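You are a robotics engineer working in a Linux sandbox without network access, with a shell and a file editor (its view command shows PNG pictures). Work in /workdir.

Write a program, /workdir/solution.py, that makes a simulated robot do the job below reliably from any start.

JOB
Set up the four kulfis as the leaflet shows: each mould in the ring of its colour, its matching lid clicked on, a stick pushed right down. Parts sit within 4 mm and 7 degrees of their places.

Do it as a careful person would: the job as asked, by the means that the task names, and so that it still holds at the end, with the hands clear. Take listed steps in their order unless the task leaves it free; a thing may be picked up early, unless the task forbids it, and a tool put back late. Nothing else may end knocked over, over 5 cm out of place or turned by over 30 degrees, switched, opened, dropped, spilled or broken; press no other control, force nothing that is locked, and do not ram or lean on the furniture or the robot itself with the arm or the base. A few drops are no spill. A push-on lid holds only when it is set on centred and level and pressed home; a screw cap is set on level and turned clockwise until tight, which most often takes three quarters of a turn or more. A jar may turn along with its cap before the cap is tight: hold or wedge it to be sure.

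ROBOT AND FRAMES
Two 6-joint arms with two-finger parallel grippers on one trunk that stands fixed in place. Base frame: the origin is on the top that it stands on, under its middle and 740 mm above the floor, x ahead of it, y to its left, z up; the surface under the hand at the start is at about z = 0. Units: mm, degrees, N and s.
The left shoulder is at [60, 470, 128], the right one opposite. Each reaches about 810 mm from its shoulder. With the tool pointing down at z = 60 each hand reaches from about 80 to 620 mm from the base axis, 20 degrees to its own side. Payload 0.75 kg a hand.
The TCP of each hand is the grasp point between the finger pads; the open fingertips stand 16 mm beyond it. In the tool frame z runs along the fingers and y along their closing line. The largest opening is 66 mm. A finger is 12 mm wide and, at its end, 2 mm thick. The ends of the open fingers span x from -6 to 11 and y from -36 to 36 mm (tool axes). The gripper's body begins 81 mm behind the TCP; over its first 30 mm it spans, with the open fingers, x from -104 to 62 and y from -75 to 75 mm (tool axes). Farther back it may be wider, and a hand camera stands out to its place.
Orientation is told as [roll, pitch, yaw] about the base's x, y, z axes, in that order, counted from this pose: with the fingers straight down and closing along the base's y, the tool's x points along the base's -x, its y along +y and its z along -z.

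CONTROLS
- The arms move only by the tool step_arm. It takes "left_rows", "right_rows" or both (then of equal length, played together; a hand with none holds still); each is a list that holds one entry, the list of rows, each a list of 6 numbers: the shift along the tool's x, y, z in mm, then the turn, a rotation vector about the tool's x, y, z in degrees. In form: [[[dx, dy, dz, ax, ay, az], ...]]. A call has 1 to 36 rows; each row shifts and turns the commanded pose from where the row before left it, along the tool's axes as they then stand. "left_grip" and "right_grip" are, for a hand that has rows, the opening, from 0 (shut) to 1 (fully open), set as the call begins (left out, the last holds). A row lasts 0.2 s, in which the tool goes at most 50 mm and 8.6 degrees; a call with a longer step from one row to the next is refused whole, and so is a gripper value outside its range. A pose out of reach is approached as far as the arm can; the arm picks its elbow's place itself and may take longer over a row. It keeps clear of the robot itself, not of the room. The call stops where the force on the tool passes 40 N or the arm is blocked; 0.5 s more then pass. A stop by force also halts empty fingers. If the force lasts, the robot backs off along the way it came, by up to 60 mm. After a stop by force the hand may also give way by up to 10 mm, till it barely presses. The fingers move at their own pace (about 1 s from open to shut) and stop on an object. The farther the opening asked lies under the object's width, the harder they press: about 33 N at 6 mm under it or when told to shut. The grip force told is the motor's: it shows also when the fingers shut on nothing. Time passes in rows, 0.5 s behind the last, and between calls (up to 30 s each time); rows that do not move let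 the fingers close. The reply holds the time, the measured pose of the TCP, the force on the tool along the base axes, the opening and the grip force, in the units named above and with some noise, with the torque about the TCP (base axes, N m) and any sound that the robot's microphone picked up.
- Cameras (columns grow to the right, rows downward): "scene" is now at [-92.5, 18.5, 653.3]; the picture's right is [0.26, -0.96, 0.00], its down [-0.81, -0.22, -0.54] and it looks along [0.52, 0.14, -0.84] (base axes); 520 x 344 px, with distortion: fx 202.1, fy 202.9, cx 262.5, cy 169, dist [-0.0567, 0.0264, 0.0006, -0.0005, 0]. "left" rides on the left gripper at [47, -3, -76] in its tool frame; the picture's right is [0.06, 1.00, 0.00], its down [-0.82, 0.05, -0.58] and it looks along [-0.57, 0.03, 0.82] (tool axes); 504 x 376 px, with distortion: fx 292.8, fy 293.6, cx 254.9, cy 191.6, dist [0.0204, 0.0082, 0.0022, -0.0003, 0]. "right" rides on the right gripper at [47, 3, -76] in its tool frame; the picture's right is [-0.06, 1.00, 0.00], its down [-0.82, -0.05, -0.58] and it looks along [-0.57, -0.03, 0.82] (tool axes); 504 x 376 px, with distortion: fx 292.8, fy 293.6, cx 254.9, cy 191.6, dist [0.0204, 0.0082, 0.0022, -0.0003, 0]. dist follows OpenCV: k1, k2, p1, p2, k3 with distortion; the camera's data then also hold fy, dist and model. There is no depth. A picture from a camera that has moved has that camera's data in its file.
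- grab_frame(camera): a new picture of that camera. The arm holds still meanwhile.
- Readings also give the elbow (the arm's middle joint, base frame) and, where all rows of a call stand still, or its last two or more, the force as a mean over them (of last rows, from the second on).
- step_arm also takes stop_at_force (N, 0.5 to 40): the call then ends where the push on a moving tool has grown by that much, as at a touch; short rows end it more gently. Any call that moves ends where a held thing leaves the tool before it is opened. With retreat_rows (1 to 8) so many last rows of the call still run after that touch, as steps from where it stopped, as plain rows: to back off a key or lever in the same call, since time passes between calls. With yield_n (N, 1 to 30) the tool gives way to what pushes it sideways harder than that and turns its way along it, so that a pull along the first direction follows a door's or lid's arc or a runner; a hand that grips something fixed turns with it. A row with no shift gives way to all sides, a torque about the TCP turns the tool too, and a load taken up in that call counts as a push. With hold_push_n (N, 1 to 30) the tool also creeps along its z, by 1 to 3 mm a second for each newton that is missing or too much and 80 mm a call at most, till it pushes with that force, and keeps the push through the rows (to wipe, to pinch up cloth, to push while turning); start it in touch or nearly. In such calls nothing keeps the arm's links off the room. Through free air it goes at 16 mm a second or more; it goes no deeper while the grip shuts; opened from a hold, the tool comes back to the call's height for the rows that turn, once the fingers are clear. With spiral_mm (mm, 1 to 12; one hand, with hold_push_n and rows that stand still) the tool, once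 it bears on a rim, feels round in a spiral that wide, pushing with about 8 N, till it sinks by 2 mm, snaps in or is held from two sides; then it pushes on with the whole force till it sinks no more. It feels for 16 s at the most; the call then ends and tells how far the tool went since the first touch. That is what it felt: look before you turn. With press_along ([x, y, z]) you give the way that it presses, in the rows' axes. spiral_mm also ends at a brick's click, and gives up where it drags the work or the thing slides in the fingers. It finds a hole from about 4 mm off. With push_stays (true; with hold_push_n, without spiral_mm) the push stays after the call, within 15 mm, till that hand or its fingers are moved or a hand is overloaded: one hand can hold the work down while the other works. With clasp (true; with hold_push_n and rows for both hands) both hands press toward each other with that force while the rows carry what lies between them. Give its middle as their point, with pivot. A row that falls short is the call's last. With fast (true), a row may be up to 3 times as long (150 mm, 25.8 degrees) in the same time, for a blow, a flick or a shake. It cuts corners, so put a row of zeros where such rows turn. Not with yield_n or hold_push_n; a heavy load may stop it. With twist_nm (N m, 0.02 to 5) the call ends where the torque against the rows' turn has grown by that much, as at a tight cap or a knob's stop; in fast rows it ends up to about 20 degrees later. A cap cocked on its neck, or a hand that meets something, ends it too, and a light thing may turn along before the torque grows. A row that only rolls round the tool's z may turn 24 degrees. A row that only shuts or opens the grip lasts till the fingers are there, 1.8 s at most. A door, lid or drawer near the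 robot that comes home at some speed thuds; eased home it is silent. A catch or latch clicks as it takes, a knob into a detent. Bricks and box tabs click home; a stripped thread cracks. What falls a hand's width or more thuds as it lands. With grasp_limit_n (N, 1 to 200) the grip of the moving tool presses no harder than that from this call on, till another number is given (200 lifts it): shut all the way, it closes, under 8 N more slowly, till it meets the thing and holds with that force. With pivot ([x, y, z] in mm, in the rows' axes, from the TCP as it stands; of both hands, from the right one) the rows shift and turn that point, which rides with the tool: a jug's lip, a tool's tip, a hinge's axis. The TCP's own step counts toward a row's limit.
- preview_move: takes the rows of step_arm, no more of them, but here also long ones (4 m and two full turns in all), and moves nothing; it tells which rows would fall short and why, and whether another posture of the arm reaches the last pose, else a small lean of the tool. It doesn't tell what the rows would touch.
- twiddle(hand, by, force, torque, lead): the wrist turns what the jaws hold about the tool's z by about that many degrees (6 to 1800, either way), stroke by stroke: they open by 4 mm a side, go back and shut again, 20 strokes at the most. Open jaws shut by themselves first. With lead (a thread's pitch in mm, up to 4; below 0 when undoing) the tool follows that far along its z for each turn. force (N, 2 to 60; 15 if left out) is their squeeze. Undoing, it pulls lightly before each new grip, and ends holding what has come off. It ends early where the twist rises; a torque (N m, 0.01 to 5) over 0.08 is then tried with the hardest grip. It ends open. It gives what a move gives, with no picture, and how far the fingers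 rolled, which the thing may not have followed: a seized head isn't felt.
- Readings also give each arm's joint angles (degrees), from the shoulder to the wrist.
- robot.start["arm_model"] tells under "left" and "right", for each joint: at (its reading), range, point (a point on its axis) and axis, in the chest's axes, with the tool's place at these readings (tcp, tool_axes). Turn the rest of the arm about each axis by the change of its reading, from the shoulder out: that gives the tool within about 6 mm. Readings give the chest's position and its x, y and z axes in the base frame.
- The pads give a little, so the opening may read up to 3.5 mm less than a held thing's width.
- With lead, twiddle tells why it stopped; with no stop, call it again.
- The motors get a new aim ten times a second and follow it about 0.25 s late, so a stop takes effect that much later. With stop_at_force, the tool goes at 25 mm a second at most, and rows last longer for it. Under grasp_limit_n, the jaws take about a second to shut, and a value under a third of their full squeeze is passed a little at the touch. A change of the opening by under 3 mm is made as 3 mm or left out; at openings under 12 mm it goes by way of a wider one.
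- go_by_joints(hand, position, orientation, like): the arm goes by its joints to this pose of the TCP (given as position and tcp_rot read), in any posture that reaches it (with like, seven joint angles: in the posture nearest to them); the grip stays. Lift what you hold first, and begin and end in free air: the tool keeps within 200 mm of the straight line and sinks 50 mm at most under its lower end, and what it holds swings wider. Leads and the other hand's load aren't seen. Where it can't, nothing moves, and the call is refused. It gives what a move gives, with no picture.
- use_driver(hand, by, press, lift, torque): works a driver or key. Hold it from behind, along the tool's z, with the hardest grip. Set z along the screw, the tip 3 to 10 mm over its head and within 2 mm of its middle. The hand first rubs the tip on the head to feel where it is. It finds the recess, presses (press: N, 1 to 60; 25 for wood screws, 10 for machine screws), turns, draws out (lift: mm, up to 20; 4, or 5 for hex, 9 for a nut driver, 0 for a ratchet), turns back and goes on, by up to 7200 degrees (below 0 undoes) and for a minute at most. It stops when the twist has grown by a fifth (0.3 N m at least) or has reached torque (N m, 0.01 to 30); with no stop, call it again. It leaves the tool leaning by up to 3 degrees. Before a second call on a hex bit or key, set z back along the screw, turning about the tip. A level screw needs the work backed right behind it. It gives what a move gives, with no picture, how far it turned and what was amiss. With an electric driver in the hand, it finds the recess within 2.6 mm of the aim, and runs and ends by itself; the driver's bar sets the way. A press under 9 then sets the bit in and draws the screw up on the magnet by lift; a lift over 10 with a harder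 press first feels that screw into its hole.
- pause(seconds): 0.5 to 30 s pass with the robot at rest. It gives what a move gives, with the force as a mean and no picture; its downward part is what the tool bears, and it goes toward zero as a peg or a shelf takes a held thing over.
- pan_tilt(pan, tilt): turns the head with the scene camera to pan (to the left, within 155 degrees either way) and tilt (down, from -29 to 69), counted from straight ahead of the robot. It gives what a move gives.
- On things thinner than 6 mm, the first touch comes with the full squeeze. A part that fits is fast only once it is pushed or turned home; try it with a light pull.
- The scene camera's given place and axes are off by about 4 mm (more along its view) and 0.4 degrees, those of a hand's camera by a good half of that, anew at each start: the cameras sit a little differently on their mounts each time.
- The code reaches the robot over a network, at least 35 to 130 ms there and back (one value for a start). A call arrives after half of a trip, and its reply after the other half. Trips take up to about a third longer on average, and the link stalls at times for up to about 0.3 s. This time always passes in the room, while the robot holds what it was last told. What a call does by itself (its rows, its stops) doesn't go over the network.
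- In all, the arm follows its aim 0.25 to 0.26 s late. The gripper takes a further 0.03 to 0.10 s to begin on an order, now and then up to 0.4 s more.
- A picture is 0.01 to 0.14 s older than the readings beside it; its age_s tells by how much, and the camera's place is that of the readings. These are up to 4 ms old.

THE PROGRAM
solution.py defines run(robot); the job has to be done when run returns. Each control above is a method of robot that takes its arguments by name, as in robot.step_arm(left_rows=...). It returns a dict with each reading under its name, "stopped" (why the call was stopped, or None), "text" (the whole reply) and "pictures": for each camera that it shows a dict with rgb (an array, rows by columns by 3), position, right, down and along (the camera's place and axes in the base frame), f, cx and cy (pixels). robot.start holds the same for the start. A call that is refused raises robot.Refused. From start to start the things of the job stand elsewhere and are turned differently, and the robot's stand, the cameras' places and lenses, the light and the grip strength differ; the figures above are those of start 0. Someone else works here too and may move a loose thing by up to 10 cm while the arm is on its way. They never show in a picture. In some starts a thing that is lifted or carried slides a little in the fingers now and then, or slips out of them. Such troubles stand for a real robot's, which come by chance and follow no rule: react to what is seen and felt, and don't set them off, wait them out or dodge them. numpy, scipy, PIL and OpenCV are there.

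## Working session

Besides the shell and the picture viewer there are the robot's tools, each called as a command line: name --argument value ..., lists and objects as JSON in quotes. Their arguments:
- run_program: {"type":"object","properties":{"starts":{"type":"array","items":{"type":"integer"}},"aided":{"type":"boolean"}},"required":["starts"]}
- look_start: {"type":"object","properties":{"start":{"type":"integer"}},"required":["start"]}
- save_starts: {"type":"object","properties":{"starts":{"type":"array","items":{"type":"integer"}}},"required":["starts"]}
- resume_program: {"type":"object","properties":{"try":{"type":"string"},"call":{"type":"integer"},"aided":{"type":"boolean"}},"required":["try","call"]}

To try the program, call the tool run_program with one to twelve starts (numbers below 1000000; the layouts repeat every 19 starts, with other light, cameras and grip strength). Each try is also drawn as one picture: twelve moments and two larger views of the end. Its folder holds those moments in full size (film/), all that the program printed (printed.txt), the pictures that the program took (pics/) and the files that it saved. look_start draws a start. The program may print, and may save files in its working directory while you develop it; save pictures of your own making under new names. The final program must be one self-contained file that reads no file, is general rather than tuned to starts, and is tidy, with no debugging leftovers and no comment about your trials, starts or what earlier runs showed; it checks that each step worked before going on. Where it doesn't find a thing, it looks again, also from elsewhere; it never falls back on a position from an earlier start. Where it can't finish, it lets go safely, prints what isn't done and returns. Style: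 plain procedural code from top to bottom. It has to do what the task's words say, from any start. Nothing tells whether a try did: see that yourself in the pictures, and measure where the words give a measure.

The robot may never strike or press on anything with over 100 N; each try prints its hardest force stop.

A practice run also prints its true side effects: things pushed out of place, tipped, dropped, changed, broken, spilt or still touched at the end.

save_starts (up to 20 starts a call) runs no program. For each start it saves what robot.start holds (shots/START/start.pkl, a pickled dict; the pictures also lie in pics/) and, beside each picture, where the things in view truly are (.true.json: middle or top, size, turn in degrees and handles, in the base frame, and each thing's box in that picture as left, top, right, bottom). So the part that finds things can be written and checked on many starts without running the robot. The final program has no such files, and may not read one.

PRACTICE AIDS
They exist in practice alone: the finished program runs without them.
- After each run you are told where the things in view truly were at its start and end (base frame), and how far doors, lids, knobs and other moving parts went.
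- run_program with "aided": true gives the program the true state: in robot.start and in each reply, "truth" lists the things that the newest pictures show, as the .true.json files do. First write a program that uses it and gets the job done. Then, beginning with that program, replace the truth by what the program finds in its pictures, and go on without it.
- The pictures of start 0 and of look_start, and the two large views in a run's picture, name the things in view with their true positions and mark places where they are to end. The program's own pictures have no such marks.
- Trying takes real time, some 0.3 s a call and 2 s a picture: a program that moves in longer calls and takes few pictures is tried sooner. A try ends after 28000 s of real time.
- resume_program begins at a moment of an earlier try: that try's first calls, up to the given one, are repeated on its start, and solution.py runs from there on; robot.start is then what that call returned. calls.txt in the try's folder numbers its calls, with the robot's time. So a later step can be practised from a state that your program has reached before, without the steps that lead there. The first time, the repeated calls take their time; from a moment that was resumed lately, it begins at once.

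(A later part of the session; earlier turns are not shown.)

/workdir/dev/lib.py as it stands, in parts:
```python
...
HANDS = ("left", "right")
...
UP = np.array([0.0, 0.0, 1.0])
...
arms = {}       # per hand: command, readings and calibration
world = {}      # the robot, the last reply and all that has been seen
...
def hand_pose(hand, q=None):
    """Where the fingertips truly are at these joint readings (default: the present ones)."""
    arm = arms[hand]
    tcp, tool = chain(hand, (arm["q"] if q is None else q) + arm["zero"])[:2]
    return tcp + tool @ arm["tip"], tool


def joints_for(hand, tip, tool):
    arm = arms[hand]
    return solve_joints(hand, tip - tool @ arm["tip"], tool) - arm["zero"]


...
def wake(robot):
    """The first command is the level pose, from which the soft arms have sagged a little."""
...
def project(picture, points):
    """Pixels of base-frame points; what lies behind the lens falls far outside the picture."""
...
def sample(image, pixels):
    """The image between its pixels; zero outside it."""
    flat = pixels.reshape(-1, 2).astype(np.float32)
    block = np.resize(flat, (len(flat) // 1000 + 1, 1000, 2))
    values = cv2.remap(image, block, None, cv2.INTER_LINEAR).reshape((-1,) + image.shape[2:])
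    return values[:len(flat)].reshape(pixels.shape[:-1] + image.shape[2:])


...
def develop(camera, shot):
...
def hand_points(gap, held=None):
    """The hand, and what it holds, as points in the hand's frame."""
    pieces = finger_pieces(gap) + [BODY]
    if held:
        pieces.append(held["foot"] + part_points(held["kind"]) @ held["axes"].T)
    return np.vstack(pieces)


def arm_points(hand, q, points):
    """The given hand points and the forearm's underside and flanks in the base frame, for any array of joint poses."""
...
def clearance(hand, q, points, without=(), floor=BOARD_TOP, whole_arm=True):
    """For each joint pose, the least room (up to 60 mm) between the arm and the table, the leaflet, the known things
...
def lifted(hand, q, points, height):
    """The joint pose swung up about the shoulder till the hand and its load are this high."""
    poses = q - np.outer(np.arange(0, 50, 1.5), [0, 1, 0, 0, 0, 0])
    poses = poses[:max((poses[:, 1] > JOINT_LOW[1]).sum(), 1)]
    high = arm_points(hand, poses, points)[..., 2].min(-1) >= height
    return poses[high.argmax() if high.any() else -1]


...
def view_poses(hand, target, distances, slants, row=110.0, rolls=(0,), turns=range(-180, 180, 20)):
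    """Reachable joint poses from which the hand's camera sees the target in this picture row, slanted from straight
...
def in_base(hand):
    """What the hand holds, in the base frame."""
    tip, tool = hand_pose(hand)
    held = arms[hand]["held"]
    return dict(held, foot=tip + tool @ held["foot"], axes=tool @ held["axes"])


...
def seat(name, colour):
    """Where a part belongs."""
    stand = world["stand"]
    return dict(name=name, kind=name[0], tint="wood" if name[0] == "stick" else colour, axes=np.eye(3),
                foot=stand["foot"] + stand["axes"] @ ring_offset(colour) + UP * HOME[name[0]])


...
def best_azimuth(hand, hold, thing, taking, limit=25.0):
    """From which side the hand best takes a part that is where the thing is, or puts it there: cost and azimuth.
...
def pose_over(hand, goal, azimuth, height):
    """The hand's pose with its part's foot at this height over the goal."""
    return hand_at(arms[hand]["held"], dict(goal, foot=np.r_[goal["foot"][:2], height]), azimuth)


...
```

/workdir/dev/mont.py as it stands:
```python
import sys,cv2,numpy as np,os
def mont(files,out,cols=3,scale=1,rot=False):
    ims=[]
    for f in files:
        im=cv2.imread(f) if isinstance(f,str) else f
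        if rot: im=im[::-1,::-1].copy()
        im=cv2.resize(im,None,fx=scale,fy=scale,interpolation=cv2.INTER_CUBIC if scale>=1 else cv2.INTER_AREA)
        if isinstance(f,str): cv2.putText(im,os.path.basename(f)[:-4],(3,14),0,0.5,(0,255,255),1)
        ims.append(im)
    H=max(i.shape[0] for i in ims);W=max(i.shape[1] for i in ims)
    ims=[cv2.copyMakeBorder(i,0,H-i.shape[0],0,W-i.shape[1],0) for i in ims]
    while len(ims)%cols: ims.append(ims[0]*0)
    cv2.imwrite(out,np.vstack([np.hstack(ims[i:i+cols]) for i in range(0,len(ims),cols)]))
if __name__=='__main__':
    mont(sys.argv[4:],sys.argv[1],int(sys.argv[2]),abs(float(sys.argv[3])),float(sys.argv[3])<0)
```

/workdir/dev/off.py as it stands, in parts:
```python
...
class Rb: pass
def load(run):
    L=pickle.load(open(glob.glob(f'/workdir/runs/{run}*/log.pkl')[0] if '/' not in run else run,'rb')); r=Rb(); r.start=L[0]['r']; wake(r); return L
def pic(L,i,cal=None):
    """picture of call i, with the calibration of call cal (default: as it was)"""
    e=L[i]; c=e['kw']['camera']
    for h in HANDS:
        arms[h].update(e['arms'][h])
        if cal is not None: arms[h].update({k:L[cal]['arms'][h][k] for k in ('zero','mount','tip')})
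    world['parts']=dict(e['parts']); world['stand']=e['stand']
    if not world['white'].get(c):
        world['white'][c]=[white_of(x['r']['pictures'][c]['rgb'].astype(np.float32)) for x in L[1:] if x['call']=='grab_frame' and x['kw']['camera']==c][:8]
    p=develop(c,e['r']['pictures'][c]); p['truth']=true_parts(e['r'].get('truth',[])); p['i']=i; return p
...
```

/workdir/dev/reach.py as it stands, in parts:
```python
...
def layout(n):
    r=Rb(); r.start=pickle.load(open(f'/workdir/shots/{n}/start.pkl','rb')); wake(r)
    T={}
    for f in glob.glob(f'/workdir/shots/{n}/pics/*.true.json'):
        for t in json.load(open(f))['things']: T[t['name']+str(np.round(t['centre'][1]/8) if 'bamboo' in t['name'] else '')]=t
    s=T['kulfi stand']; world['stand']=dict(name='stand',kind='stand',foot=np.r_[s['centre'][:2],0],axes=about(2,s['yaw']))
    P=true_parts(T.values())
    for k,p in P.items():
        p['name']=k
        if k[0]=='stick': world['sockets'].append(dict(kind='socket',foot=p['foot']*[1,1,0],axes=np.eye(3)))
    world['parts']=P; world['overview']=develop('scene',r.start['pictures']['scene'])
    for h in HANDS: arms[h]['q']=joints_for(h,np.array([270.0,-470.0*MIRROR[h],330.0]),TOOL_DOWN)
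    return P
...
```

```bash
cd /workdir; grep -v "anchor\|   down\|   press\|pick look\|  held" runs/012_start0/log.txt | head -90 | cut -c1-170
```

```text
#54 t110 ===== ('mould', 'yellow') yellow
#56 t114 route ('mould', 'yellow') [292.53 499.24  15.53] tilt 84 5.6 left 50.0 direct
#64 t125   gripped 44.5 [ 0.43  0.   -0.26]
#69 t143   joint [-1.66 -0.48  0.32] [0.75 1.06] 0.91
#72 t151   joint [0.54 0.08 0.92] [-0.51 -2.1 ] 0.82
#85 t167   inspect ('mould', 'yellow') [ 1.57  0.28 -1.41] tilt 0.5 0.7987421383647799 114
#85 t167 ===== ('mould', 'pink') pink
#89 t175 route ('mould', 'pink') [289.56 310.45  14.45] tilt 83 2.6 left -40.0 direct
#97 t190   gripped 44.5 [ 0.29  0.   -1.  ]
#101 t203   joint [ 0.4  -0.4   0.06] [ 0.46 -0.87] 0.82
#104 t209   joint [ 0.21 -0.03  0.18] [0.08 0.09] 0.84
#118 t224   inspect ('mould', 'pink') [ 0.38  0.02 -0.82] tilt 0.7 0.6234567901234568 116
#118 t224 ===== ('mould', 'brown') brown
#122 t233 route ('mould', 'brown') [450.14 472.53   6.44] tilt 1 0.0 left 0.0 direct
#132 t244   gripped 44.5 [0.51 0.   0.83]
#136 t256   joint [-1.84 -2.63 -1.13] [2.62 0.96] 0.88
#139 t266   joint [ 1.89 -0.71 -1.  ] [-0.47 -1.37] 0.81
#155 t288   inspect ('mould', 'brown') [ 0.43 -1.43 -0.8 ] tilt 0.3 0.8321678321678322 104
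#155 t288 ===== ('mould', 'green') green
#159 t298 route ('mould', 'green') [362.16 427.91   8.9 ] tilt 1 0.1 left 0.0 direct
#167 t308   gripped 44.9 [ 0.65  0.   -0.64]
#171 t320   joint [ 0.17 -1.07 -0.03] [0.91 0.5 ] 0.90
#174 t327   joint [ 0.1  -0.37  0.32] [0.59 0.46] 0.91
#186 t342   inspect ('mould', 'green') [ 1.07 -0.3  -0.83] tilt 0.4 0.6524390243902439 116
#186 t342 ===== ('lid', 'brown') brown
#189 t349 ===== ('lid', 'pink') pink
#191 t353 route ('lid', 'pink') [326.86 -74.7    8.57] tilt 0 3.1 right 50.0 direct
#199 t365   gripped 16.0 [-0.96  0.   -0.36]
#204 t376   joint [-3.49  0.73  3.56] [-0.29 -0.23] 0.81
#207 t382   joint [ 1.78  0.7  -1.82] [0.03 0.27] 0.75
   !! #220 step_arm None {'heard': 'snap'}
#228 t410 ===== ('lid', 'green') green
#232 t420 route ('lid', 'green') [443.83 -93.68   7.63] tilt 0 0.8 right 30.0 direct
#242 t433   gripped 15.6 [0.03 0.   0.01]
#248 t448   joint [1.56 0.98 0.34] [-0.43 -0.21] 0.60
#250 t456   joint [-2.92  2.32  0.85] [-0.79 -0.02] 0.70
#253 t462   joint [ 0.04  0.53 -0.36] [ 0.27 -0.41] 0.75
   !! #267 step_arm None {'heard': 'snap'}
#273 t488   inspect ('lid', 'green') [-0.05 -0.03 -0.9 ] tilt 0.3 0.9319371727748691 135
#273 t488 ===== ('lid', 'yellow') yellow
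#277 t498 route ('lid', 'yellow') [ 286.21 -259.8     5.3 ] tilt 13 0.4 right 10.0 direct
#288 t510   gripped 16.0 [0.02 0.   0.24]
   !! #290 step_arm stopped in row 9 (right hand): the held thing left the tool; the commanded pose is now the measured one {'heard': 'thud', 'stopped in row 9 (right han
#290 t515 NOT IN None
#290 t515 LOST ('lid', 'yellow') 0.0
#290 t515 ===== ('lid', 'brown') brown
#293 t519 route ('lid', 'brown') [ 426.75 -195.86    6.73] tilt 0 6.6 right 30.0 (array([190., 180.,   0.]), np.float64(0.0))
#301 t531   gripped 14.8 [2.72 0.   0.59]
   !! #303 step_arm stopped in row 4 (right hand): the held thing left the tool; the commanded pose is now the measured one {'stopped in row 4 (right hand)': 'the held th
#303 t536 LOST ('lid', 'brown') 0.0
#303 t536 ===== ('lid', 'pink') pink
   !! #369 step_arm stopped in row 4 (right hand): the arm was blocked (upper arm on something outside); the commanded pose is now the measured one {'the right upper arm 
   !! #370 step_arm None {'the right upper arm leant on something, up to 16 N': '', 'hardest press of base, trunk or arm so far': '71 N'}
   !! #372 step_arm None {'hardest press of base, trunk or arm so far': '71 N'}
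   !! #374 step_arm None {'hardest press of base, trunk or arm so far': '71 N'}
   !! #376 step_arm None {'hardest press of base, trunk or arm so far': '71 N'}
   !! #378 step_arm None {'hardest press of base, trunk or arm so far': '71 N'}
   !! #379 step_arm None {'hardest press of base, trunk or arm so far': '71 N'}
   !! #381 step_arm None {'hardest press of base, trunk or arm so far': '71 N'}
   !! #383 step_arm None {'hardest press of base, trunk or arm so far': '71 N'}
   !! #385 step_arm None {'hardest press of base, trunk or arm so far': '71 N'}
   !! #387 step_arm None {'hardest press of base, trunk or arm so far': '71 N'}
   !! #389 step_arm None {'hardest press of base, trunk or arm so far': '71 N'}
   !! #391 step_arm None {'hardest press of base, trunk or arm so far': '71 N'}
   !! #393 step_arm None {'hardest press of base, trunk or arm so far': '71 N'}
   !! #395 step_arm None {'hardest press of base, trunk or arm so far': '71 N'}
   !! #397 step_arm None {'hardest press of base, trunk or arm so far': '71 N'}
   !! #399 step_arm None {'hardest press of base, trunk or arm so far': '71 N'}
   !! #400 step_arm None {'hardest press of base, trunk or arm so far': '71 N'}
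   !! #402 step_arm None {'hardest press of base, trunk or arm so far': '71 N'}
   !! #404 step_arm None {'hardest press of base, trunk or arm so far': '71 N'}
   !! #406 step_arm None {'hardest press of base, trunk or arm so far': '71 N'}
   !! #408 step_arm None {'hardest press of base, trunk or arm so far': '71 N'}
   !! #410 step_arm None {'hardest press of base, trunk or arm so far': '71 N'}
   !! #412 step_arm None {'hardest press of base, trunk or arm so far': '71 N'}
   !! #414 step_arm None {'hardest press of base, trunk or arm so far': '71 N'}
   !! #415 step_arm None {'hardest press of base, trunk or arm so far': '71 N'}
   !! #417 step_arm None {'hardest press of base, trunk or arm so far': '71 N'}
   !! #419 step_arm None {'hardest press of base, trunk or arm so far': '71 N'}
#420 t693 ===== ('lid', 'yellow') yellow
   !! #421 step_arm None {'hardest press of base, trunk or arm so far': '71 N'}
   !! #423 step_arm None {'hardest press of base, trunk or arm so far': '71 N'}
#424 t697 route ('lid', 'yellow') [ 329.24 -125.51    8.11] tilt 1 0.0 right 10.0 direct
   !! #425 step_arm None {'hardest press of base, trunk or arm so far': '71 N'}
   !! #426 step_arm None {'hardest press of base, trunk or arm so far': '71 N'}
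   !! #428 step_arm None {'hardest press of base, trunk or arm so far': '71 N'}
   !! #430 step_arm None {'hardest press of base, trunk or arm so far': '71 N'}
   !! #431 step_arm None {'hardest press of base, trunk or arm so far': '71 N'}
   !! #432 step_arm None {'hardest press of base, trunk or arm so far': '71 N'}
   !! #433 step_arm None {'hardest press of base, trunk or arm so far': '71 N'}
```

```bash
cd /workdir; grep -v "anchor\|   down\|   press\|pick look\|  held" runs/012_start8/log.txt | head -110 | cut -c1-170
```

```text
   !! #48 step_arm stopped in row 7 (right hand): the arm was blocked (upper arm on something outside); the commanded pose is now the measured one {'the right upper arm l
   !! #49 step_arm None {'the right upper arm leant on something, up to 6 N': ''}
#50 t114 ===== ('mould', 'green') green
#53 t118 route ('mould', 'green') [447.42 383.09  15.95] tilt 85 6.5 left 50.0 direct
#63 t131   gripped 44.4 [-2.11  0.   -0.44]
#65 t139 NOT IN None
#69 t149 NOT IN None
#73 t158 NOT IN None
#85 t185 ===== ('mould', 'brown') brown
#88 t190 route ('mould', 'brown') [399.37 477.64   8.07] tilt 0 0.0 left 0.0 direct
#96 t201   gripped 44.5 [-0.1   0.   -0.23]
#100 t214   joint [ 2.4   5.15 -3.34] [-0.75  1.88] 0.93
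#103 t226   joint [-0.11  0.1   0.67] [ 0.73 -1.04] 0.92
#115 t242   inspect ('mould', 'brown') [ 0.94  0.63 -1.21] tilt 0.4 0.8322981366459627 115
#115 t242 ===== ('mould', 'pink') pink
#119 t250 route ('mould', 'pink') [277.98 451.63   9.41] tilt 0 0.0 left -10.0 direct
#127 t260   gripped 44.4 [0.17 0.   0.22]
#131 t272   joint [ 0.11  2.01 -0.65] [-0.72 -0.33] 0.90
#134 t282   joint [-0.76 -0.62 -0.56] [-0.04 -0.17] 0.90
#148 t300   inspect ('mould', 'pink') [ 1.53  0.4  -0.86] tilt 0.4 0.6178343949044586 111
#148 t300 ===== ('mould', 'yellow') yellow
#152 t310 route ('mould', 'yellow') [304.53 538.66   7.93] tilt 0 0.0 left 0.0 direct
#160 t319   gripped 44.6 [-0.33  0.   -0.81]
#164 t330   joint [-0.13 -0.59 -1.35] [0.11 0.3 ] 0.90
#167 t334   joint [ 0.04 -0.21  0.2 ] [ 0.52 -0.42] 0.90
#177 t346   inspect ('mould', 'yellow') [ 0.06 -0.55 -1.56] tilt 0.3 0.7987421383647799 113
#177 t346 ===== ('mould', 'green') green
#181 t354 route ('mould', 'green') [193.64 101.02  -2.02] tilt 1 0.0 left 0.0 direct
#189 t366   gripped 44.0 [ 0.32  0.   -0.54]
#193 t375   joint [ 2.57  4.32 -3.21] [-3.13  1.95] 0.97
#196 t381   joint [-0.34 -0.08  0.1 ] [-0.03 -0.31] 0.92
#208 t396   inspect ('mould', 'green') [ 1.24 -0.02 -1.06] tilt 0.4 0.8481012658227848 112
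#208 t396 ===== ('lid', 'yellow') yellow
#211 t402 ===== ('lid', 'green') green
#213 t405 route ('lid', 'green') [342.76 -58.57   9.82] tilt 0 2.7 right 50.0 direct
#221 t419   gripped 15.8 [ 1.58  0.   -0.03]
   !! #223 step_arm stopped in row 5 (right hand): the held thing left the tool; the commanded pose is now the measured one {'stopped in row 5 (right hand)': 'the held th
#223 t423 NOT IN None
#223 t423 LOST ('lid', 'green') 0.0
#223 t423 ===== ('lid', 'pink') pink
#226 t427 route ('lid', 'pink') [262.17 -51.45   9.85] tilt 0 1.8 right 40.0 direct
#237 t442   gripped 15.3 [-1.36  0.   -1.16]
#242 t455   joint [-4.15  0.23  2.05] [-0.02  0.22] 0.57
#245 t462   joint [ 2.33  0.81 -1.19] [-0.06 -0.12] 0.63
#247 t470   joint [ 0.61 -0.67 -0.13] [ 0.21 -0.05] 0.70
   !! #259 step_arm None {'heard': 'snap'}
#267 t500 ===== ('lid', 'brown') brown
#271 t510 route ('lid', 'brown') [ 369.11 -203.28    8.52] tilt 17 1.3 right 30.0 direct
#280 t522   gripped 14.8 [-0.38  0.   -0.74]
#284 t534   joint [-1.88  0.14  1.27] [ 0.23 -1.05] 0.84
#287 t544   joint [ 0.5  -0.15  0.01] [-0.26 -0.55] 0.88
   !! #297 step_arm None {'heard': 'snap'}
#303 t567   inspect ('lid', 'brown') [-0.68 -0.71 -1.6 ] tilt 0.7 0.8952879581151832 135
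#303 t567 ===== ('lid', 'yellow') yellow
#307 t577 route ('lid', 'yellow') [ 233.31 -199.53    7.83] tilt 15 8.1 left -60.0 direct
#310 t586 route ('lid', 'yellow') [ 232.7  -198.48    4.44] tilt 15 2.7 left 50.0 direct
#318 t596   gripped 14.8 [1.3  0.   0.34]
#322 t610   joint [-0.4  -2.59 -0.24] [ 0.07 -0.37] 0.83
#325 t616   joint [-0.01  1.27  0.56] [0.   0.58] 0.81
   !! #339 step_arm None {'heard': 'snap'}
#347 t640 ===== ('lid', 'green') green
#352 t648 route ('lid', 'green') [347.54 -48.48   9.51] tilt 0 2.5 right 50.0 direct
#361 t664   gripped 15.0 [0.24 0.   0.36]
#366 t678   joint [-4.62 -0.07  3.44] [-0.26 -1.65] 0.89
#371 t689   joint [ 3.27  1.78 -3.07] [0.11 0.4 ] 0.67
#380 t700 NOT IN 60.0
#389 t719   joint [-1.68  0.55  2.  ] [-0.63  0.44] 0.87
#392 t724   joint [ 2.52 -0.16 -3.27] [0.41 0.97] 0.83
   !! #406 step_arm None {'heard': 'snap'}
#410 t747   inspect ('lid', 'green') [-0.01  0.1  -0.64] tilt 0.5 0.8795811518324608 135
#410 t747 ===== ('lid', 'pink') pink
   !! #442 step_arm stopped in row 9 (right hand): the arm was blocked (upper arm on something outside); the commanded pose is now the measured one {'the right upper arm 
#504 t875 ===== ('lid', 'yellow') yellow
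#584 t975 ===== ('lid', 'pink') pink
   !! #631 step_arm stopped in row 7 (right hand): the arm was blocked (upper arm on something outside); the commanded pose is now the measured one {'the right upper arm 
   !! #634 step_arm stopped in row 5 (right hand): the arm was blocked (upper arm on something outside); the commanded pose is now the measured one {'the right upper arm 
   !! #635 step_arm stopped in row 3 (right hand): the arm was blocked (upper arm on something outside); the commanded pose is now the measured one {'the right upper arm 
   !! #636 step_arm None {'the right upper arm leant on something, up to 21 N': '', 'hardest press of base, trunk or arm so far': '46 N'}
   !! #638 step_arm None {'hardest press of base, trunk or arm so far': '46 N'}
   !! #640 step_arm None {'hardest press of base, trunk or arm so far': '46 N'}
   !! #642 step_arm None {'hardest press of base, trunk or arm so far': '46 N'}
   !! #644 step_arm None {'hardest press of base, trunk or arm so far': '46 N'}
   !! #645 step_arm None {'hardest press of base, trunk or arm so far': '46 N'}
   !! #647 step_arm None {'hardest press of base, trunk or arm so far': '46 N'}
   !! #649 step_arm None {'hardest press of base, trunk or arm so far': '46 N'}
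   !! #651 step_arm None {'hardest press of base, trunk or arm so far': '46 N'}
   !! #653 step_arm None {'hardest press of base, trunk or arm so far': '46 N'}
   !! #655 step_arm None {'hardest press of base, trunk or arm so far': '46 N'}
   !! #657 step_arm None {'hardest press of base, trunk or arm so far': '46 N'}
   !! #659 step_arm None {'hardest press of base, trunk or arm so far': '46 N'}
   !! #661 step_arm None {'hardest press of base, trunk or arm so far': '46 N'}
   !! #663 step_arm None {'hardest press of base, trunk or arm so far': '46 N'}
   !! #664 step_arm None {'hardest press of base, trunk or arm so far': '46 N'}
   !! #666 step_arm None {'hardest press of base, trunk or arm so far': '46 N'}
   !! #667 step_arm None {'hardest press of base, trunk or arm so far': '46 N'}
   !! #669 step_arm None {'hardest press of base, trunk or arm so far': '46 N'}
   !! #670 step_arm None {'hardest press of base, trunk or arm so far': '46 N'}
   !! #672 step_arm None {'hardest press of base, trunk or arm so far': '46 N'}
   !! #674 step_arm None {'hardest press of base, trunk or arm so far': '46 N'}
   !! #676 step_arm None {'hardest press of base, trunk or arm so far': '46 N'}
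   !! #677 step_arm None {'hardest press of base, trunk or arm so far': '46 N'}
   !! #679 step_arm None {'hardest press of base, trunk or arm so far': '46 N'}
   !! #681 step_arm None {'hardest press of base, trunk or arm so far': '46 N'}
   !! #683 step_arm None {'hardest press of base, trunk or arm so far': '46 N'}
   !! #685 step_arm None {'hardest press of base, trunk or arm so far': '46 N'}
   !! #687 step_arm None {'hardest press of base, trunk or arm so far': '46 N'}
   !! #689 step_arm None {'hardest press of base, trunk or arm so far': '46 N'}
   !! #691 step_arm None {'hardest press of base, trunk or arm so far': '46 N'}
   !! #693 step_arm None {'hardest press of base, trunk or arm so far': '46 N'}
   !! #695 step_arm None {'hardest press of base, trunk or arm so far': '46 N'}
```

```bash
cd /workdir; cat > /tmp/a.py <<'E'
from off import *
for run in ('012_start0','012_start8','012_start7','012_start16'):
    L=load(run)
    allq=[]
    for i,e in enumerate(L):
        if e['call']!='step_arm': continue
        r=e['r']; h='left' if 'left_rows' in e['kw'] else 'right'
        keys=[k for k in r if 'leant' in k or 'struck' in k]
        if r['stopped'] and 'held' not in r['stopped'] or keys:
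            print(run,i,h,r['stopped'],keys,'\n    from',e['arms'][h]['q'],'at',r[h+'_joint angles'],'elbow',r[h+'_elbow'],'tcp',r[h+'_position'])
        allq.append((h,r[h+'_elbow']))
    for h in HANDS:
        E=np.array([x for k,x in allq if k==h]); print(run,h,'least elbow x',np.sort(E[:,0])[:8])
E
./py /tmp/a.py
```

```text
012_start0 369 right stopped in row 4 (right hand): the arm was blocked (upper arm on something outside); the commanded pose is now the measured one ['the right upper arm leant on something, up to 83 N'] 
    from [ 50.24 -43.91 127.45  -0.48  77.26   2.6 ] at [58.9, -49.5, 0.0, 130.1, -1.2, 81.2, 3.3] elbow [-38.0, -632.0, 368.0] tcp [150.9, -327.5, 227.7]
012_start0 370 right None ['the right upper arm leant on something, up to 16 N'] 
    from [ 58.81 -49.59 130.14  -1.15  81.18   3.32] at [33.1, -54.3, 0.0, 131.8, 21.0, 89.3, -2.3] elbow [-115.2, -584.1, 352.1] tcp [127.3, -341.1, 235.0]
012_start0 left least elbow x [-152.  -152.  -151.9 -151.9 -151.  -151.  -132.  -131. ]
012_start0 right least elbow x [-117.1 -117.  -116.1 -115.9 -115.2 -114.1 -113.  -113. ]
012_start8 48 right stopped in row 7 (right hand): the arm was blocked (upper arm on something outside); the commanded pose is now the measured one ['the right upper arm leant on something, up to 35 N'] 
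    from [ 45.57  -9.96 103.7   -1.51  65.85  -0.26] at [49.2, -39.4, 0.0, 125.9, -1.5, 74.0, -0.1] elbow [-33.9, -579.0, 398.1] tcp [208.9, -305.1, 228.0]
012_start8 49 right None ['the right upper arm leant on something, up to 6 N'] 
    from [ 49.21 -39.46 125.94  -1.49  73.91  -0.05] at [33.4, -43.0, 0.0, 127.6, 15.5, 75.9, 7.3] elbow [-75.1, -559.0, 388.0] tcp [202.0, -315.0, 235.2]
012_start8 442 right stopped in row 9 (right hand): the arm was blocked (upper arm on something outside); the commanded pose is now the measured one ['the right upper arm leant on something, up to 16 N'] 
    from [ -1.6  -22.65  90.44   0.28 110.81  -2.4 ] at [34.9, -53.5, 0.0, 132.9, 18.6, 86.7, -1.7] elbow [-109.0, -588.1, 353.9] tcp [134.7, -340.4, 225.8]
012_start8 631 right stopped in row 7 (right hand): the arm was blocked (upper arm on something outside); the commanded pose is now the measured one ['the right upper arm leant on something, up to 36 N'] 
    from [ 45.96  -9.14 102.26  -1.76  67.2    0.74] at [51.1, -38.4, 0.0, 125.0, -2.5, 75.2, 2.2] elbow [-28.0, -579.1, 400.0] tcp [205.6, -302.3, 228.2]
012_start8 634 right stopped in row 5 (right hand): the arm was blocked (upper arm on something outside); the commanded pose is now the measured one ['the right upper arm leant on something, up to 46 N'] 
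    from [ 32.91 -42.24 128.31  15.97  75.48   7.09] at [36.9, -50.4, 0.0, 132.4, 18.3, 85.4, -0.5] elbow [-94.0, -586.0, 364.9] tcp [139.5, -332.4, 222.1]
012_start8 635 right stopped in row 3 (right hand): the arm was blocked (upper arm on something outside); the commanded pose is now the measured one ['the right upper arm leant on something, up to 46 N'] 
    from [ 36.94 -50.51 132.46  18.21  85.34  -0.36] at [36.8, -50.3, 0.0, 132.4, 14.4, 85.2, 0.0] elbow [-95.1, -586.0, 365.0] tcp [148.3, -342.3, 218.3]
012_start8 636 right None ['the right upper arm leant on something, up to 21 N'] 
    from [ 36.79 -50.46 132.46  14.36  85.23   0.08] at [21.1, -43.8, 0.0, 129.6, 23.0, 91.6, -31.7] elbow [-94.2, -529.0, 386.2] tcp [164.9, -345.8, 224.4]
012_start8 718 right stopped in row 9 (right hand): the arm was blocked (upper arm on something outside); the commanded pose is now the measured one ['the right upper arm leant on something, up to 15 N'] 
    from [ -0.22 -21.9   89.8    0.45 111.31  -1.26] at [35.9, -51.9, 0.0, 131.7, 18.1, 86.6, 0.0] elbow [-101.0, -587.1, 360.0] tcp [138.0, -337.1, 228.5]
012_start8 719 right None ['the right upper arm leant on something, up to 5 N'] 
    from [ 35.94 -51.96 131.8   18.07  86.58   0.05] at [21.1, -43.8, 0.0, 128.7, 22.6, 92.2, -32.1] elbow [-93.0, -529.0, 385.9] tcp [166.0, -347.1, 227.9]
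012_start8 948 right stopped in row 9 (right hand): the arm was blocked (upper arm on something outside); the commanded pose is now the measured one ['the right upper arm leant on something, up to 18 N'] 
    from [ -0.33 -22.09  89.17   0.06 111.02  -1.61] at [35.7, -52.1, 0.0, 131.8, 17.9, 86.3, -1.4] elbow [-103.2, -587.1, 358.9] tcp [139.0, -337.7, 228.6]
012_start8 949 right None ['the right upper arm leant on something, up to 6 N'] 
    from [ 35.78 -52.26 131.91  17.87  86.27  -1.33] at [20.6, -43.8, 0.0, 128.7, 22.2, 92.2, -31.6] elbow [-94.0, -527.9, 385.8] tcp [167.3, -349.3, 227.3]
012_start8 1124 right None ['the right upper arm leant on something, up to 34 N'] 
    from [ -0.17 -21.67  88.49  -0.07 111.68  -1.4 ] at [36.1, -51.9, 0.0, 132.2, 18.2, 85.7, -0.4] elbow [-101.0, -588.0, 359.8] tcp [138.8, -335.3, 226.6]
012_start8 1126 right None ['the right upper arm leant on something, up to 35 N'] 
    from [ 36.21 -52.03 132.3   18.18  85.6   -0.31] at [0.1, -22.0, 0.0, 89.0, -0.2, 111.5, -1.6] elbow [3.1, -470.0, 428.8] tcp [284.3, -470.2, 345.9]
012_start8 1212 right stopped in row 9 (right hand): the arm was blocked (upper arm on something outside); the commanded pose is now the measured one ['the right upper arm leant on something, up to 15 N'] 
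    from [ -0.16 -21.81  88.68  -0.08 111.62  -1.09] at [35.9, -51.8, 0.0, 131.3, 17.5, 86.5, -0.6] elbow [-101.2, -586.8, 359.9] tcp [140.2, -337.7, 230.1]
012_start8 1213 right None ['the right upper arm leant on something, up to 4 N'] 
    from [ 35.99 -51.82 131.38  17.49  86.53  -0.49] at [20.6, -44.0, 0.0, 128.8, 22.1, 92.1, -31.8] elbow [-95.2, -527.9, 384.9] tcp [167.2, -349.4, 227.5]
012_start8 1316 right stopped in row 7 (right hand): the arm was blocked (upper arm on something outside); the commanded pose is now the measured one ['the right upper arm leant on something, up to 38 N'] 
    from [ 45.95  -8.77 101.9   -1.75  67.38   0.72] at [51.1, -38.5, 0.0, 125.3, -2.0, 74.7, 2.0] elbow [-27.9, -579.0, 399.9] tcp [205.1, -300.9, 227.4]
012_start8 1319 right stopped in row 5 (right hand): the arm was blocked (upper arm on something outside); the commanded pose is now the measured one ['the right upper arm leant on something, up to 46 N'] 
    from [ 32.68 -42.26 128.02  15.96  75.85   7.58] at [36.3, -51.0, 0.0, 132.4, 18.1, 85.4, -0.5] elbow [-98.0, -585.9, 363.1] tcp [140.1, -334.4, 223.3]
012_start8 1320 right stopped in row 3 (right hand): the arm was blocked (upper arm on something outside); the commanded pose is now the measured one ['the right upper arm leant on something, up to 45 N'] 
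    from [ 36.25 -51.11 132.48  18.14  85.46  -0.51] at [36.4, -51.0, 0.0, 132.4, 14.5, 85.0, 0.6] elbow [-97.0, -586.0, 362.7] tcp [148.6, -342.7, 219.8]
012_start8 1321 right None ['the right upper arm leant on something, up to 23 N'] 
    from [ 36.42 -51.12 132.55  14.51  84.94   0.62] at [20.4, -43.7, 0.0, 129.5, 22.5, 92.1, -32.3] elbow [-93.9, -526.9, 386.1] tcp [165.7, -349.2, 223.3]
012_start8 left least elbow x [-154.1 -154.  -153.9 -153.1 -152.9 -149.1 -145.  -144.9]
012_start8 right least elbow x [-121.8 -120.9 -120.  -119.9 -119.8 -111.8 -110.9 -110.1]
012_start7 left least elbow x [-156.1 -153.9 -153.9 -152.9 -151.1 -150.1 -137.  -134.8]
012_start7 right least elbow x [-124.8 -123.1 -123.  -123.  -122.9 -122.9 -121.1 -121. ]
012_start16 left least elbow x [-124.1 -113.1  -75.   -63.   -63.   -57.8   -4.1   -4.1]
012_start16 right least elbow x [-47.1 -46.   -3.2  -3.1  -2.   -0.1   0.1  60. ]
```

View /workdir/runs/012_start8/film.png

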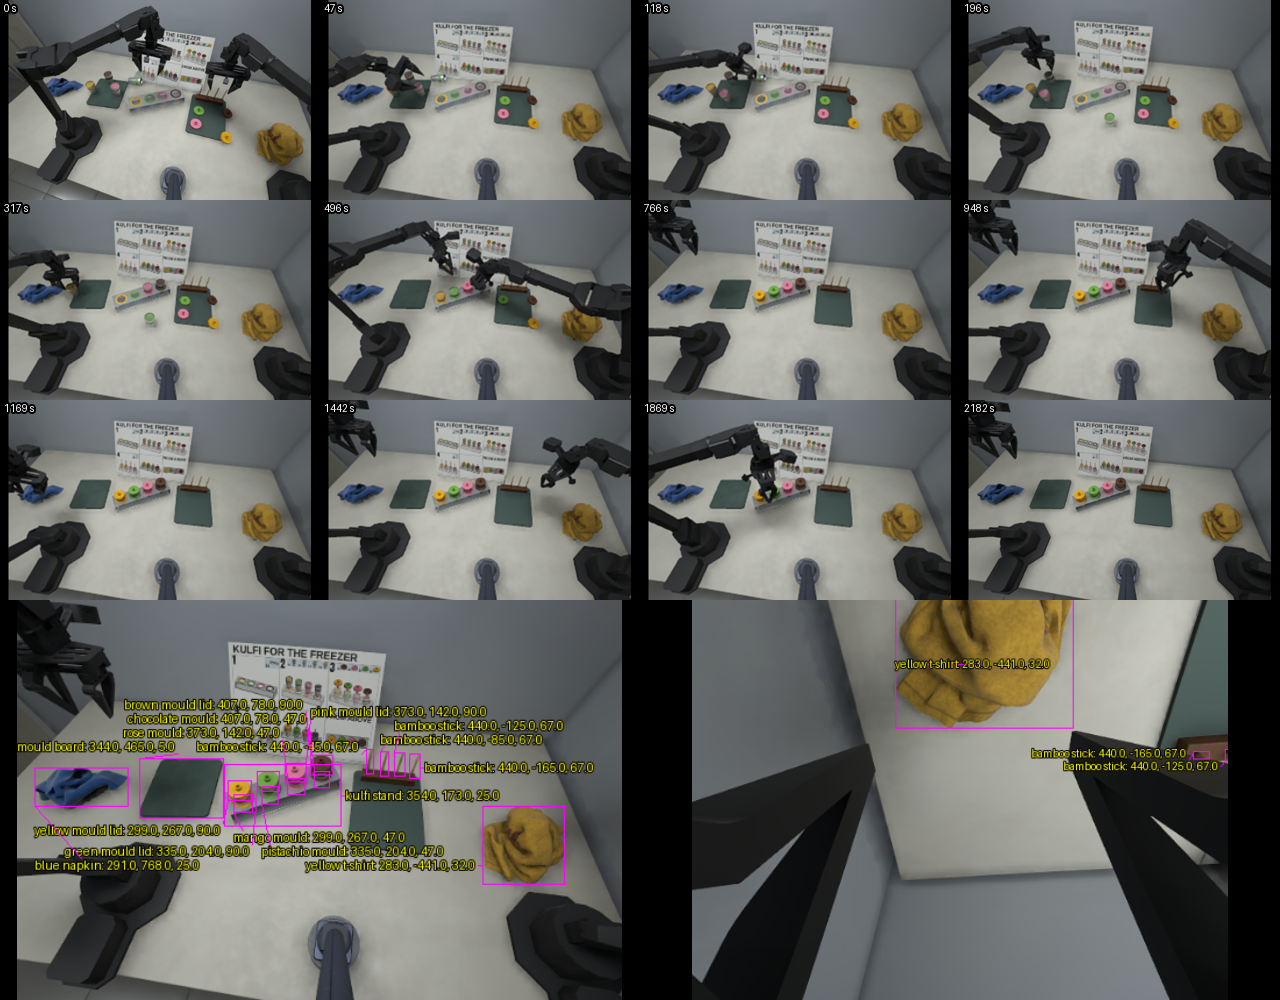

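```bash
cd /workdir; cat > /tmp/a.py <<'E'
from off import *
ims=[]
for n in range(19):
    r=Rb(); r.start=pickle.load(open(f'/workdir/shots/{n}/start.pkl','rb')); wake(r)
    p=develop('scene',r.start['pictures']['scene'])
    x,y=np.meshgrid(np.arange(900,-200,-5.0),np.arange(1100,-1000,-5.0),indexing='ij')
    px=project(p,np.stack([x,y,0*x],-1))
    im=np.clip(sample(p['rgb'],px),0,255).astype(np.uint8)[...,::-1].copy()
    for yy in (-700,-600,-500,700,800,900): cv2.line(im,(int((1100-yy)/5),0),(int((1100-yy)/5),14),(0,0,255),1); cv2.line(im,(int((1100-yy)/5),70),(int((1100-yy)/5),80),(0,0,255),1)
    for xx in (500,600,700): cv2.line(im,(0,int((900-xx)/5)),(14,int((900-xx)/5)),(0,0,255),1)
    cv2.putText(im,str(n),(200,210),0,0.6,(0,255,255),2); ims.append(im)
ims+= [ims[0]*0]*2
cv2.imwrite('v/a.png',np.vstack([np.hstack(ims[k:k+3]) for k in range(0,21,3)]))
E
./py /tmp/a.py
```

```text
(no output)
```

View /workdir/v/a.png

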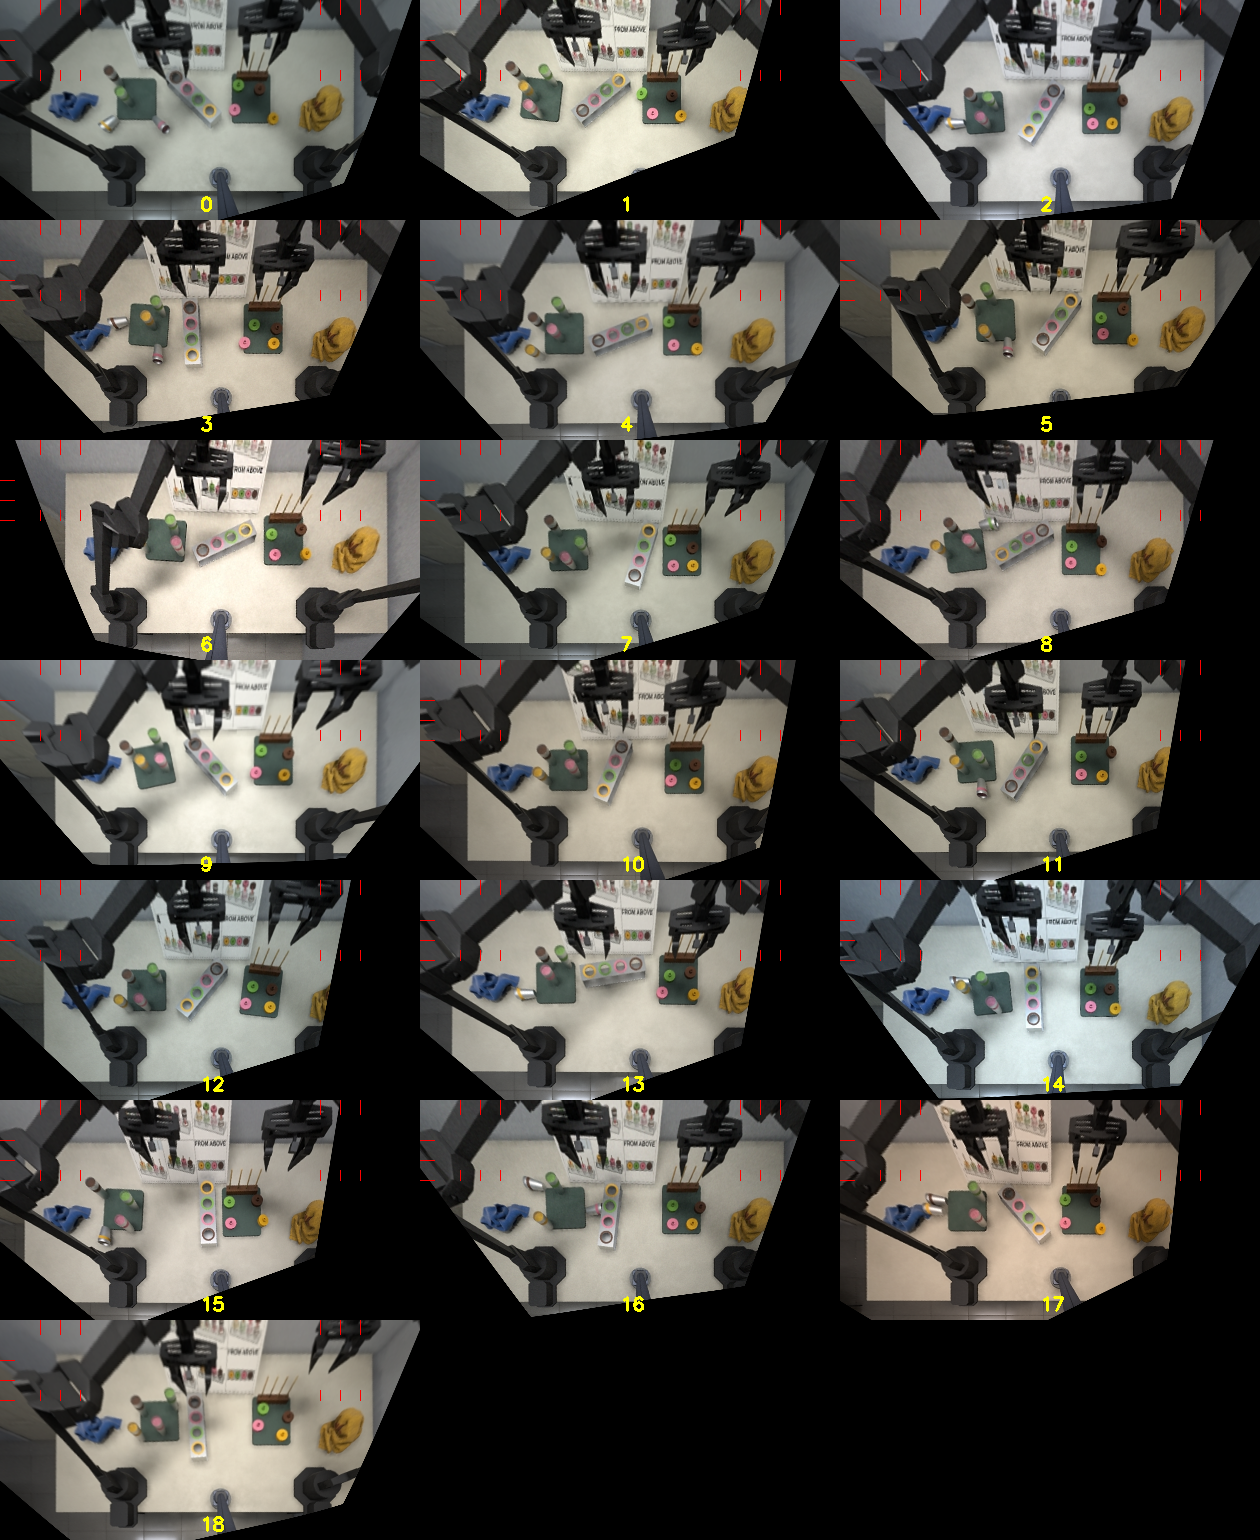

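```bash
cd /workdir
cat >> dev/off.py <<'E'
def state(L,i):
    """the program's state just before call i"""
    e=L[i]; world.update({k:(v.copy() if hasattr(v,'copy') else v) for k,v in e['world'].items()},parts=dict(e['parts']),stand=e['stand'],overview=L[0]['overview'],reply=dict(time=0))
    for h in HANDS: arms[h].update(e['arms'][h])
lib.note=print
E
cat > /tmp/a.py <<'E'
from off import *
for run,i,col in (('012_start7',76,'yellow'),('012_start8',66,'green')):
    L=load(run); state(L,i); h='left'; arm=arms[h]
    print(run,[ (k,L[k]['call'],[x for x in L[k]['kw'] if 'rows' in x]) for k in range(i-4,i+3)])
    goal=seat(arm['held']['name'],col); c,az=best_azimuth(h,arm['held'],goal,False); print('az',c,az,'q',arm['q'],'other',arms['right']['q'], in_base(h)['foot'],goal['foot'])
    if az is None: continue
    g=joints_for(h,*pose_over(h,goal,az,49+36)); print('goal',g)
    start,points=arm['q'],hand_points(arm['gap'],arm['held'])
    print(clearance(h,np.array([start,g]),points))
    for height in (0,105,140,180):
        over=[lifted(h,q,points,height) for q in (start,g)]
        legs=[np.linspace(a,b,int(np.abs(b-a).max()/2)+2) for a,b in zip([start,*over],[*over,g])]
        print(height,[clearance(h,l,points).min() for l in legs],arm_points(h,legs[1],points)[...,2].min())
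E
./py /tmp/a.py
```

```text
012_start7 [(72, 'step_arm', ['left_rows']), (73, 'step_arm', ['right_rows']), (74, 'grab_frame', []), (75, 'step_arm', ['right_rows']), (76, 'step_arm', ['right_rows']), (77, 'grab_frame', []), (78, 'step_arm', ['right_rows'])]
az inf None q [55.68 49.   31.16 -1.6  81.71 -0.74] other [ -0.96 -23.26  90.62   0.34 112.05  -1.53] [413.86 -37.16  63.16] [412.33 -36.18   7.  ]
012_start8 [(62, 'step_arm', ['left_rows']), (63, 'step_arm', ['left_rows']), (64, 'step_arm', ['left_rows']), (65, 'step_arm', ['left_rows']), (66, 'step_arm', ['right_rows']), (67, 'grab_frame', []), (68, 'step_arm', ['right_rows'])]
az 1.3590050687616275 67.5 q [ 62.87  22.63  85.82 -35.94 101.96 129.72] other [  0.11 -22.71  88.08  -0.14 111.33  -1.33] [323.37 206.43  83.18] [324.25 204.17   7.  ]
goal [ 63.12  22.86  85.22 -36.32 102.27 129.65]
[34.07 36.  ]
0 [np.float32(34.072823), np.float32(34.072823), np.float32(36.0)] 83.0728241392658
105 [np.float32(34.072823), np.float32(60.0), np.float32(36.0)] 109.9455114234368
140 [np.float32(34.072823), np.float32(60.0), np.float32(36.0)] 145.74053668736934
180 [np.float32(34.072823), np.float32(60.0), np.float32(36.0)] 181.33120273257694
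```

```bash
cd /workdir; cat > /tmp/a.py <<'E'
from off import *
import json
L=load('012_start8'); state(L,66); h='left'; arm=arms[h]
goal=seat(arm['held']['name'],'green'); az=67.5
arm['planned']=[joints_for(h,*pose_over(h,goal,az,z)) for z in np.linspace(7,49,4)]
print(hand_pose(h))
aim=(goal['foot']*[1,1,0]+UP*49+in_base(h)['foot'])/2
for d in (180,207,243,288,340,400):
  for s in (30,42,54,66,78):
    q,sight=view_poses('right',aim,[d],[s],100,(-30,0,30),range(-120,121,15))
    print(d,s,len(q),np.sort(clearance('right',q,hand_points(66)[::3]))[::-1][:5] if len(q) else '')
for n in range(19):
    T={}
    for f in glob.glob(f'/workdir/shots/{n}/pics/*.true.json'):
        for t in json.load(open(f))['things']: T[t['name']]=t
    for k,t in T.items():
        if 'leaf' in k or 'card' in k: print(n,k,t['centre'],t.get('size'),t.get('yaw'),t.get('tilt'))
print(T.keys())
E
./py /tmp/a.py
```

```text
(array([326.95, 214.27, 144.82]), array([[-0.25, -0.93,  0.29],
       [-0.6 ,  0.38,  0.71],
       [-0.76,  0.01, -0.65]]))
180 30 0 
180 42 0 
180 54 13 [-23.66 -23.79 -23.95 -24.03 -24.12]
180 66 15 [-22.79 -23.24 -23.5  -23.61 -23.66]
180 78 12 [-21.8  -21.93 -22.7  -22.76 -23.15]
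207 30 0 
207 42 0 
207 54 15 [-22.73 -22.99 -23.33 -23.43 -23.58]
207 66 17 [-22.28 -22.41 -22.99 -23.17 -23.45]
207 78 13 [ -9.37 -17.67 -19.29 -20.4  -21.92]
243 30 0 
243 42 3 [-22.86 -23.79 -24.58]
243 54 17 [-21.02 -22.25 -22.77 -22.81 -22.92]
243 66 15 [-21.62 -21.79 -21.82 -21.88 -22.27]
243 78 18 [  3.37  -0.95 -11.18 -12.75 -13.3 ]
288 30 0 
288 42 6 [-21.83 -22.67 -23.25 -23.78 -23.85]
288 54 17 [-16.64 -20.53 -21.55 -21.79 -21.99]
288 66 14 [  2.93  -1.14 -10.08 -11.65 -13.64]
288 78 18 [8.85 4.94 3.95 2.25 1.08]
340 30 0 
340 42 9 [-21.59 -21.91 -22.33 -22.42 -22.52]
340 54 17 [  8.25  -3.   -12.18 -12.57 -12.72]
340 66 17 [45.07 41.25 40.23 15.69 12.96]
340 78 17 [32.39 28.45 19.5  15.29 13.5 ]
400 30 0 
400 42 11 [ -5.56  -9.09 -12.78 -14.34 -14.63]
400 54 17 [60.   21.49 20.84 15.04  4.78]
400 66 20 [60.   60.   54.59 49.17 43.03]
400 78 18 [60.   48.76 31.39 26.   25.68]
0 kulfi leaflet [635.0, 186.0, 133.0] [420.0, 193.0, 265.0] -91.0 0
1 kulfi leaflet [630.0, 180.0, 133.0] [420.0, 193.0, 265.0] -90.0 0
2 kulfi leaflet [591.0, 63.0, 133.0] [420.0, 193.0, 265.0] -91.0 0
3 kulfi leaflet [590.0, 92.0, 133.0] [420.0, 193.0, 265.0] -89.0 0
4 kulfi leaflet [583.0, 26.0, 133.0] [420.0, 193.0, 265.0] -90.0 0
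5 kulfi leaflet [632.0, 93.0, 133.0] [420.0, 193.0, 265.0] -91.0 0
6 kulfi leaflet [633.0, 25.0, 133.0] [420.0, 193.0, 265.0] -92.0 0
7 kulfi leaflet [589.0, 100.0, 133.0] [420.0, 193.0, 265.0] -92.0 0
8 kulfi leaflet [582.0, 151.0, 133.0] [420.0, 193.0, 265.0] -89.0 0
9 kulfi leaflet [643.0, 13.0, 133.0] [420.0, 193.0, 265.0] -90.0 0
10 kulfi leaflet [588.0, 88.0, 133.0] [420.0, 193.0, 265.0] -90.0 0
11 kulfi leaflet [631.0, 210.0, 133.0] [420.0, 193.0, 265.0] -92.0 0
12 kulfi leaflet [590.0, 66.0, 133.0] [420.0, 193.0, 265.0] -91.0 0
13 kulfi leaflet [618.0, 149.0, 133.0] [420.0, 193.0, 265.0] -90.0 0
14 kulfi leaflet [595.0, 117.0, 133.0] [420.0, 193.0, 265.0] -90.0 0
15 kulfi leaflet [580.0, 180.0, 133.0] [420.0, 193.0, 265.0] -90.0 0
16 kulfi leaflet [571.0, 135.0, 133.0] [420.0, 193.0, 265.0] -91.0 0
17 kulfi leaflet [574.0, 252.0, 133.0] [420.0, 193.0, 265.0] -92.0 0
18 kulfi leaflet [633.0, 39.0, 133.0] [420.0, 193.0, 265.0] -91.0 0
dict_keys(['kulfi stand', 'mango mould', 'bamboo stick', 'pistachio mould', 'rose mould', 'chocolate mould', 'yellow mould lid', 'green mould lid', 'pink mould lid', 'brown mould lid', 'stick board', 'mould board', 'kulfi leaflet'])
```

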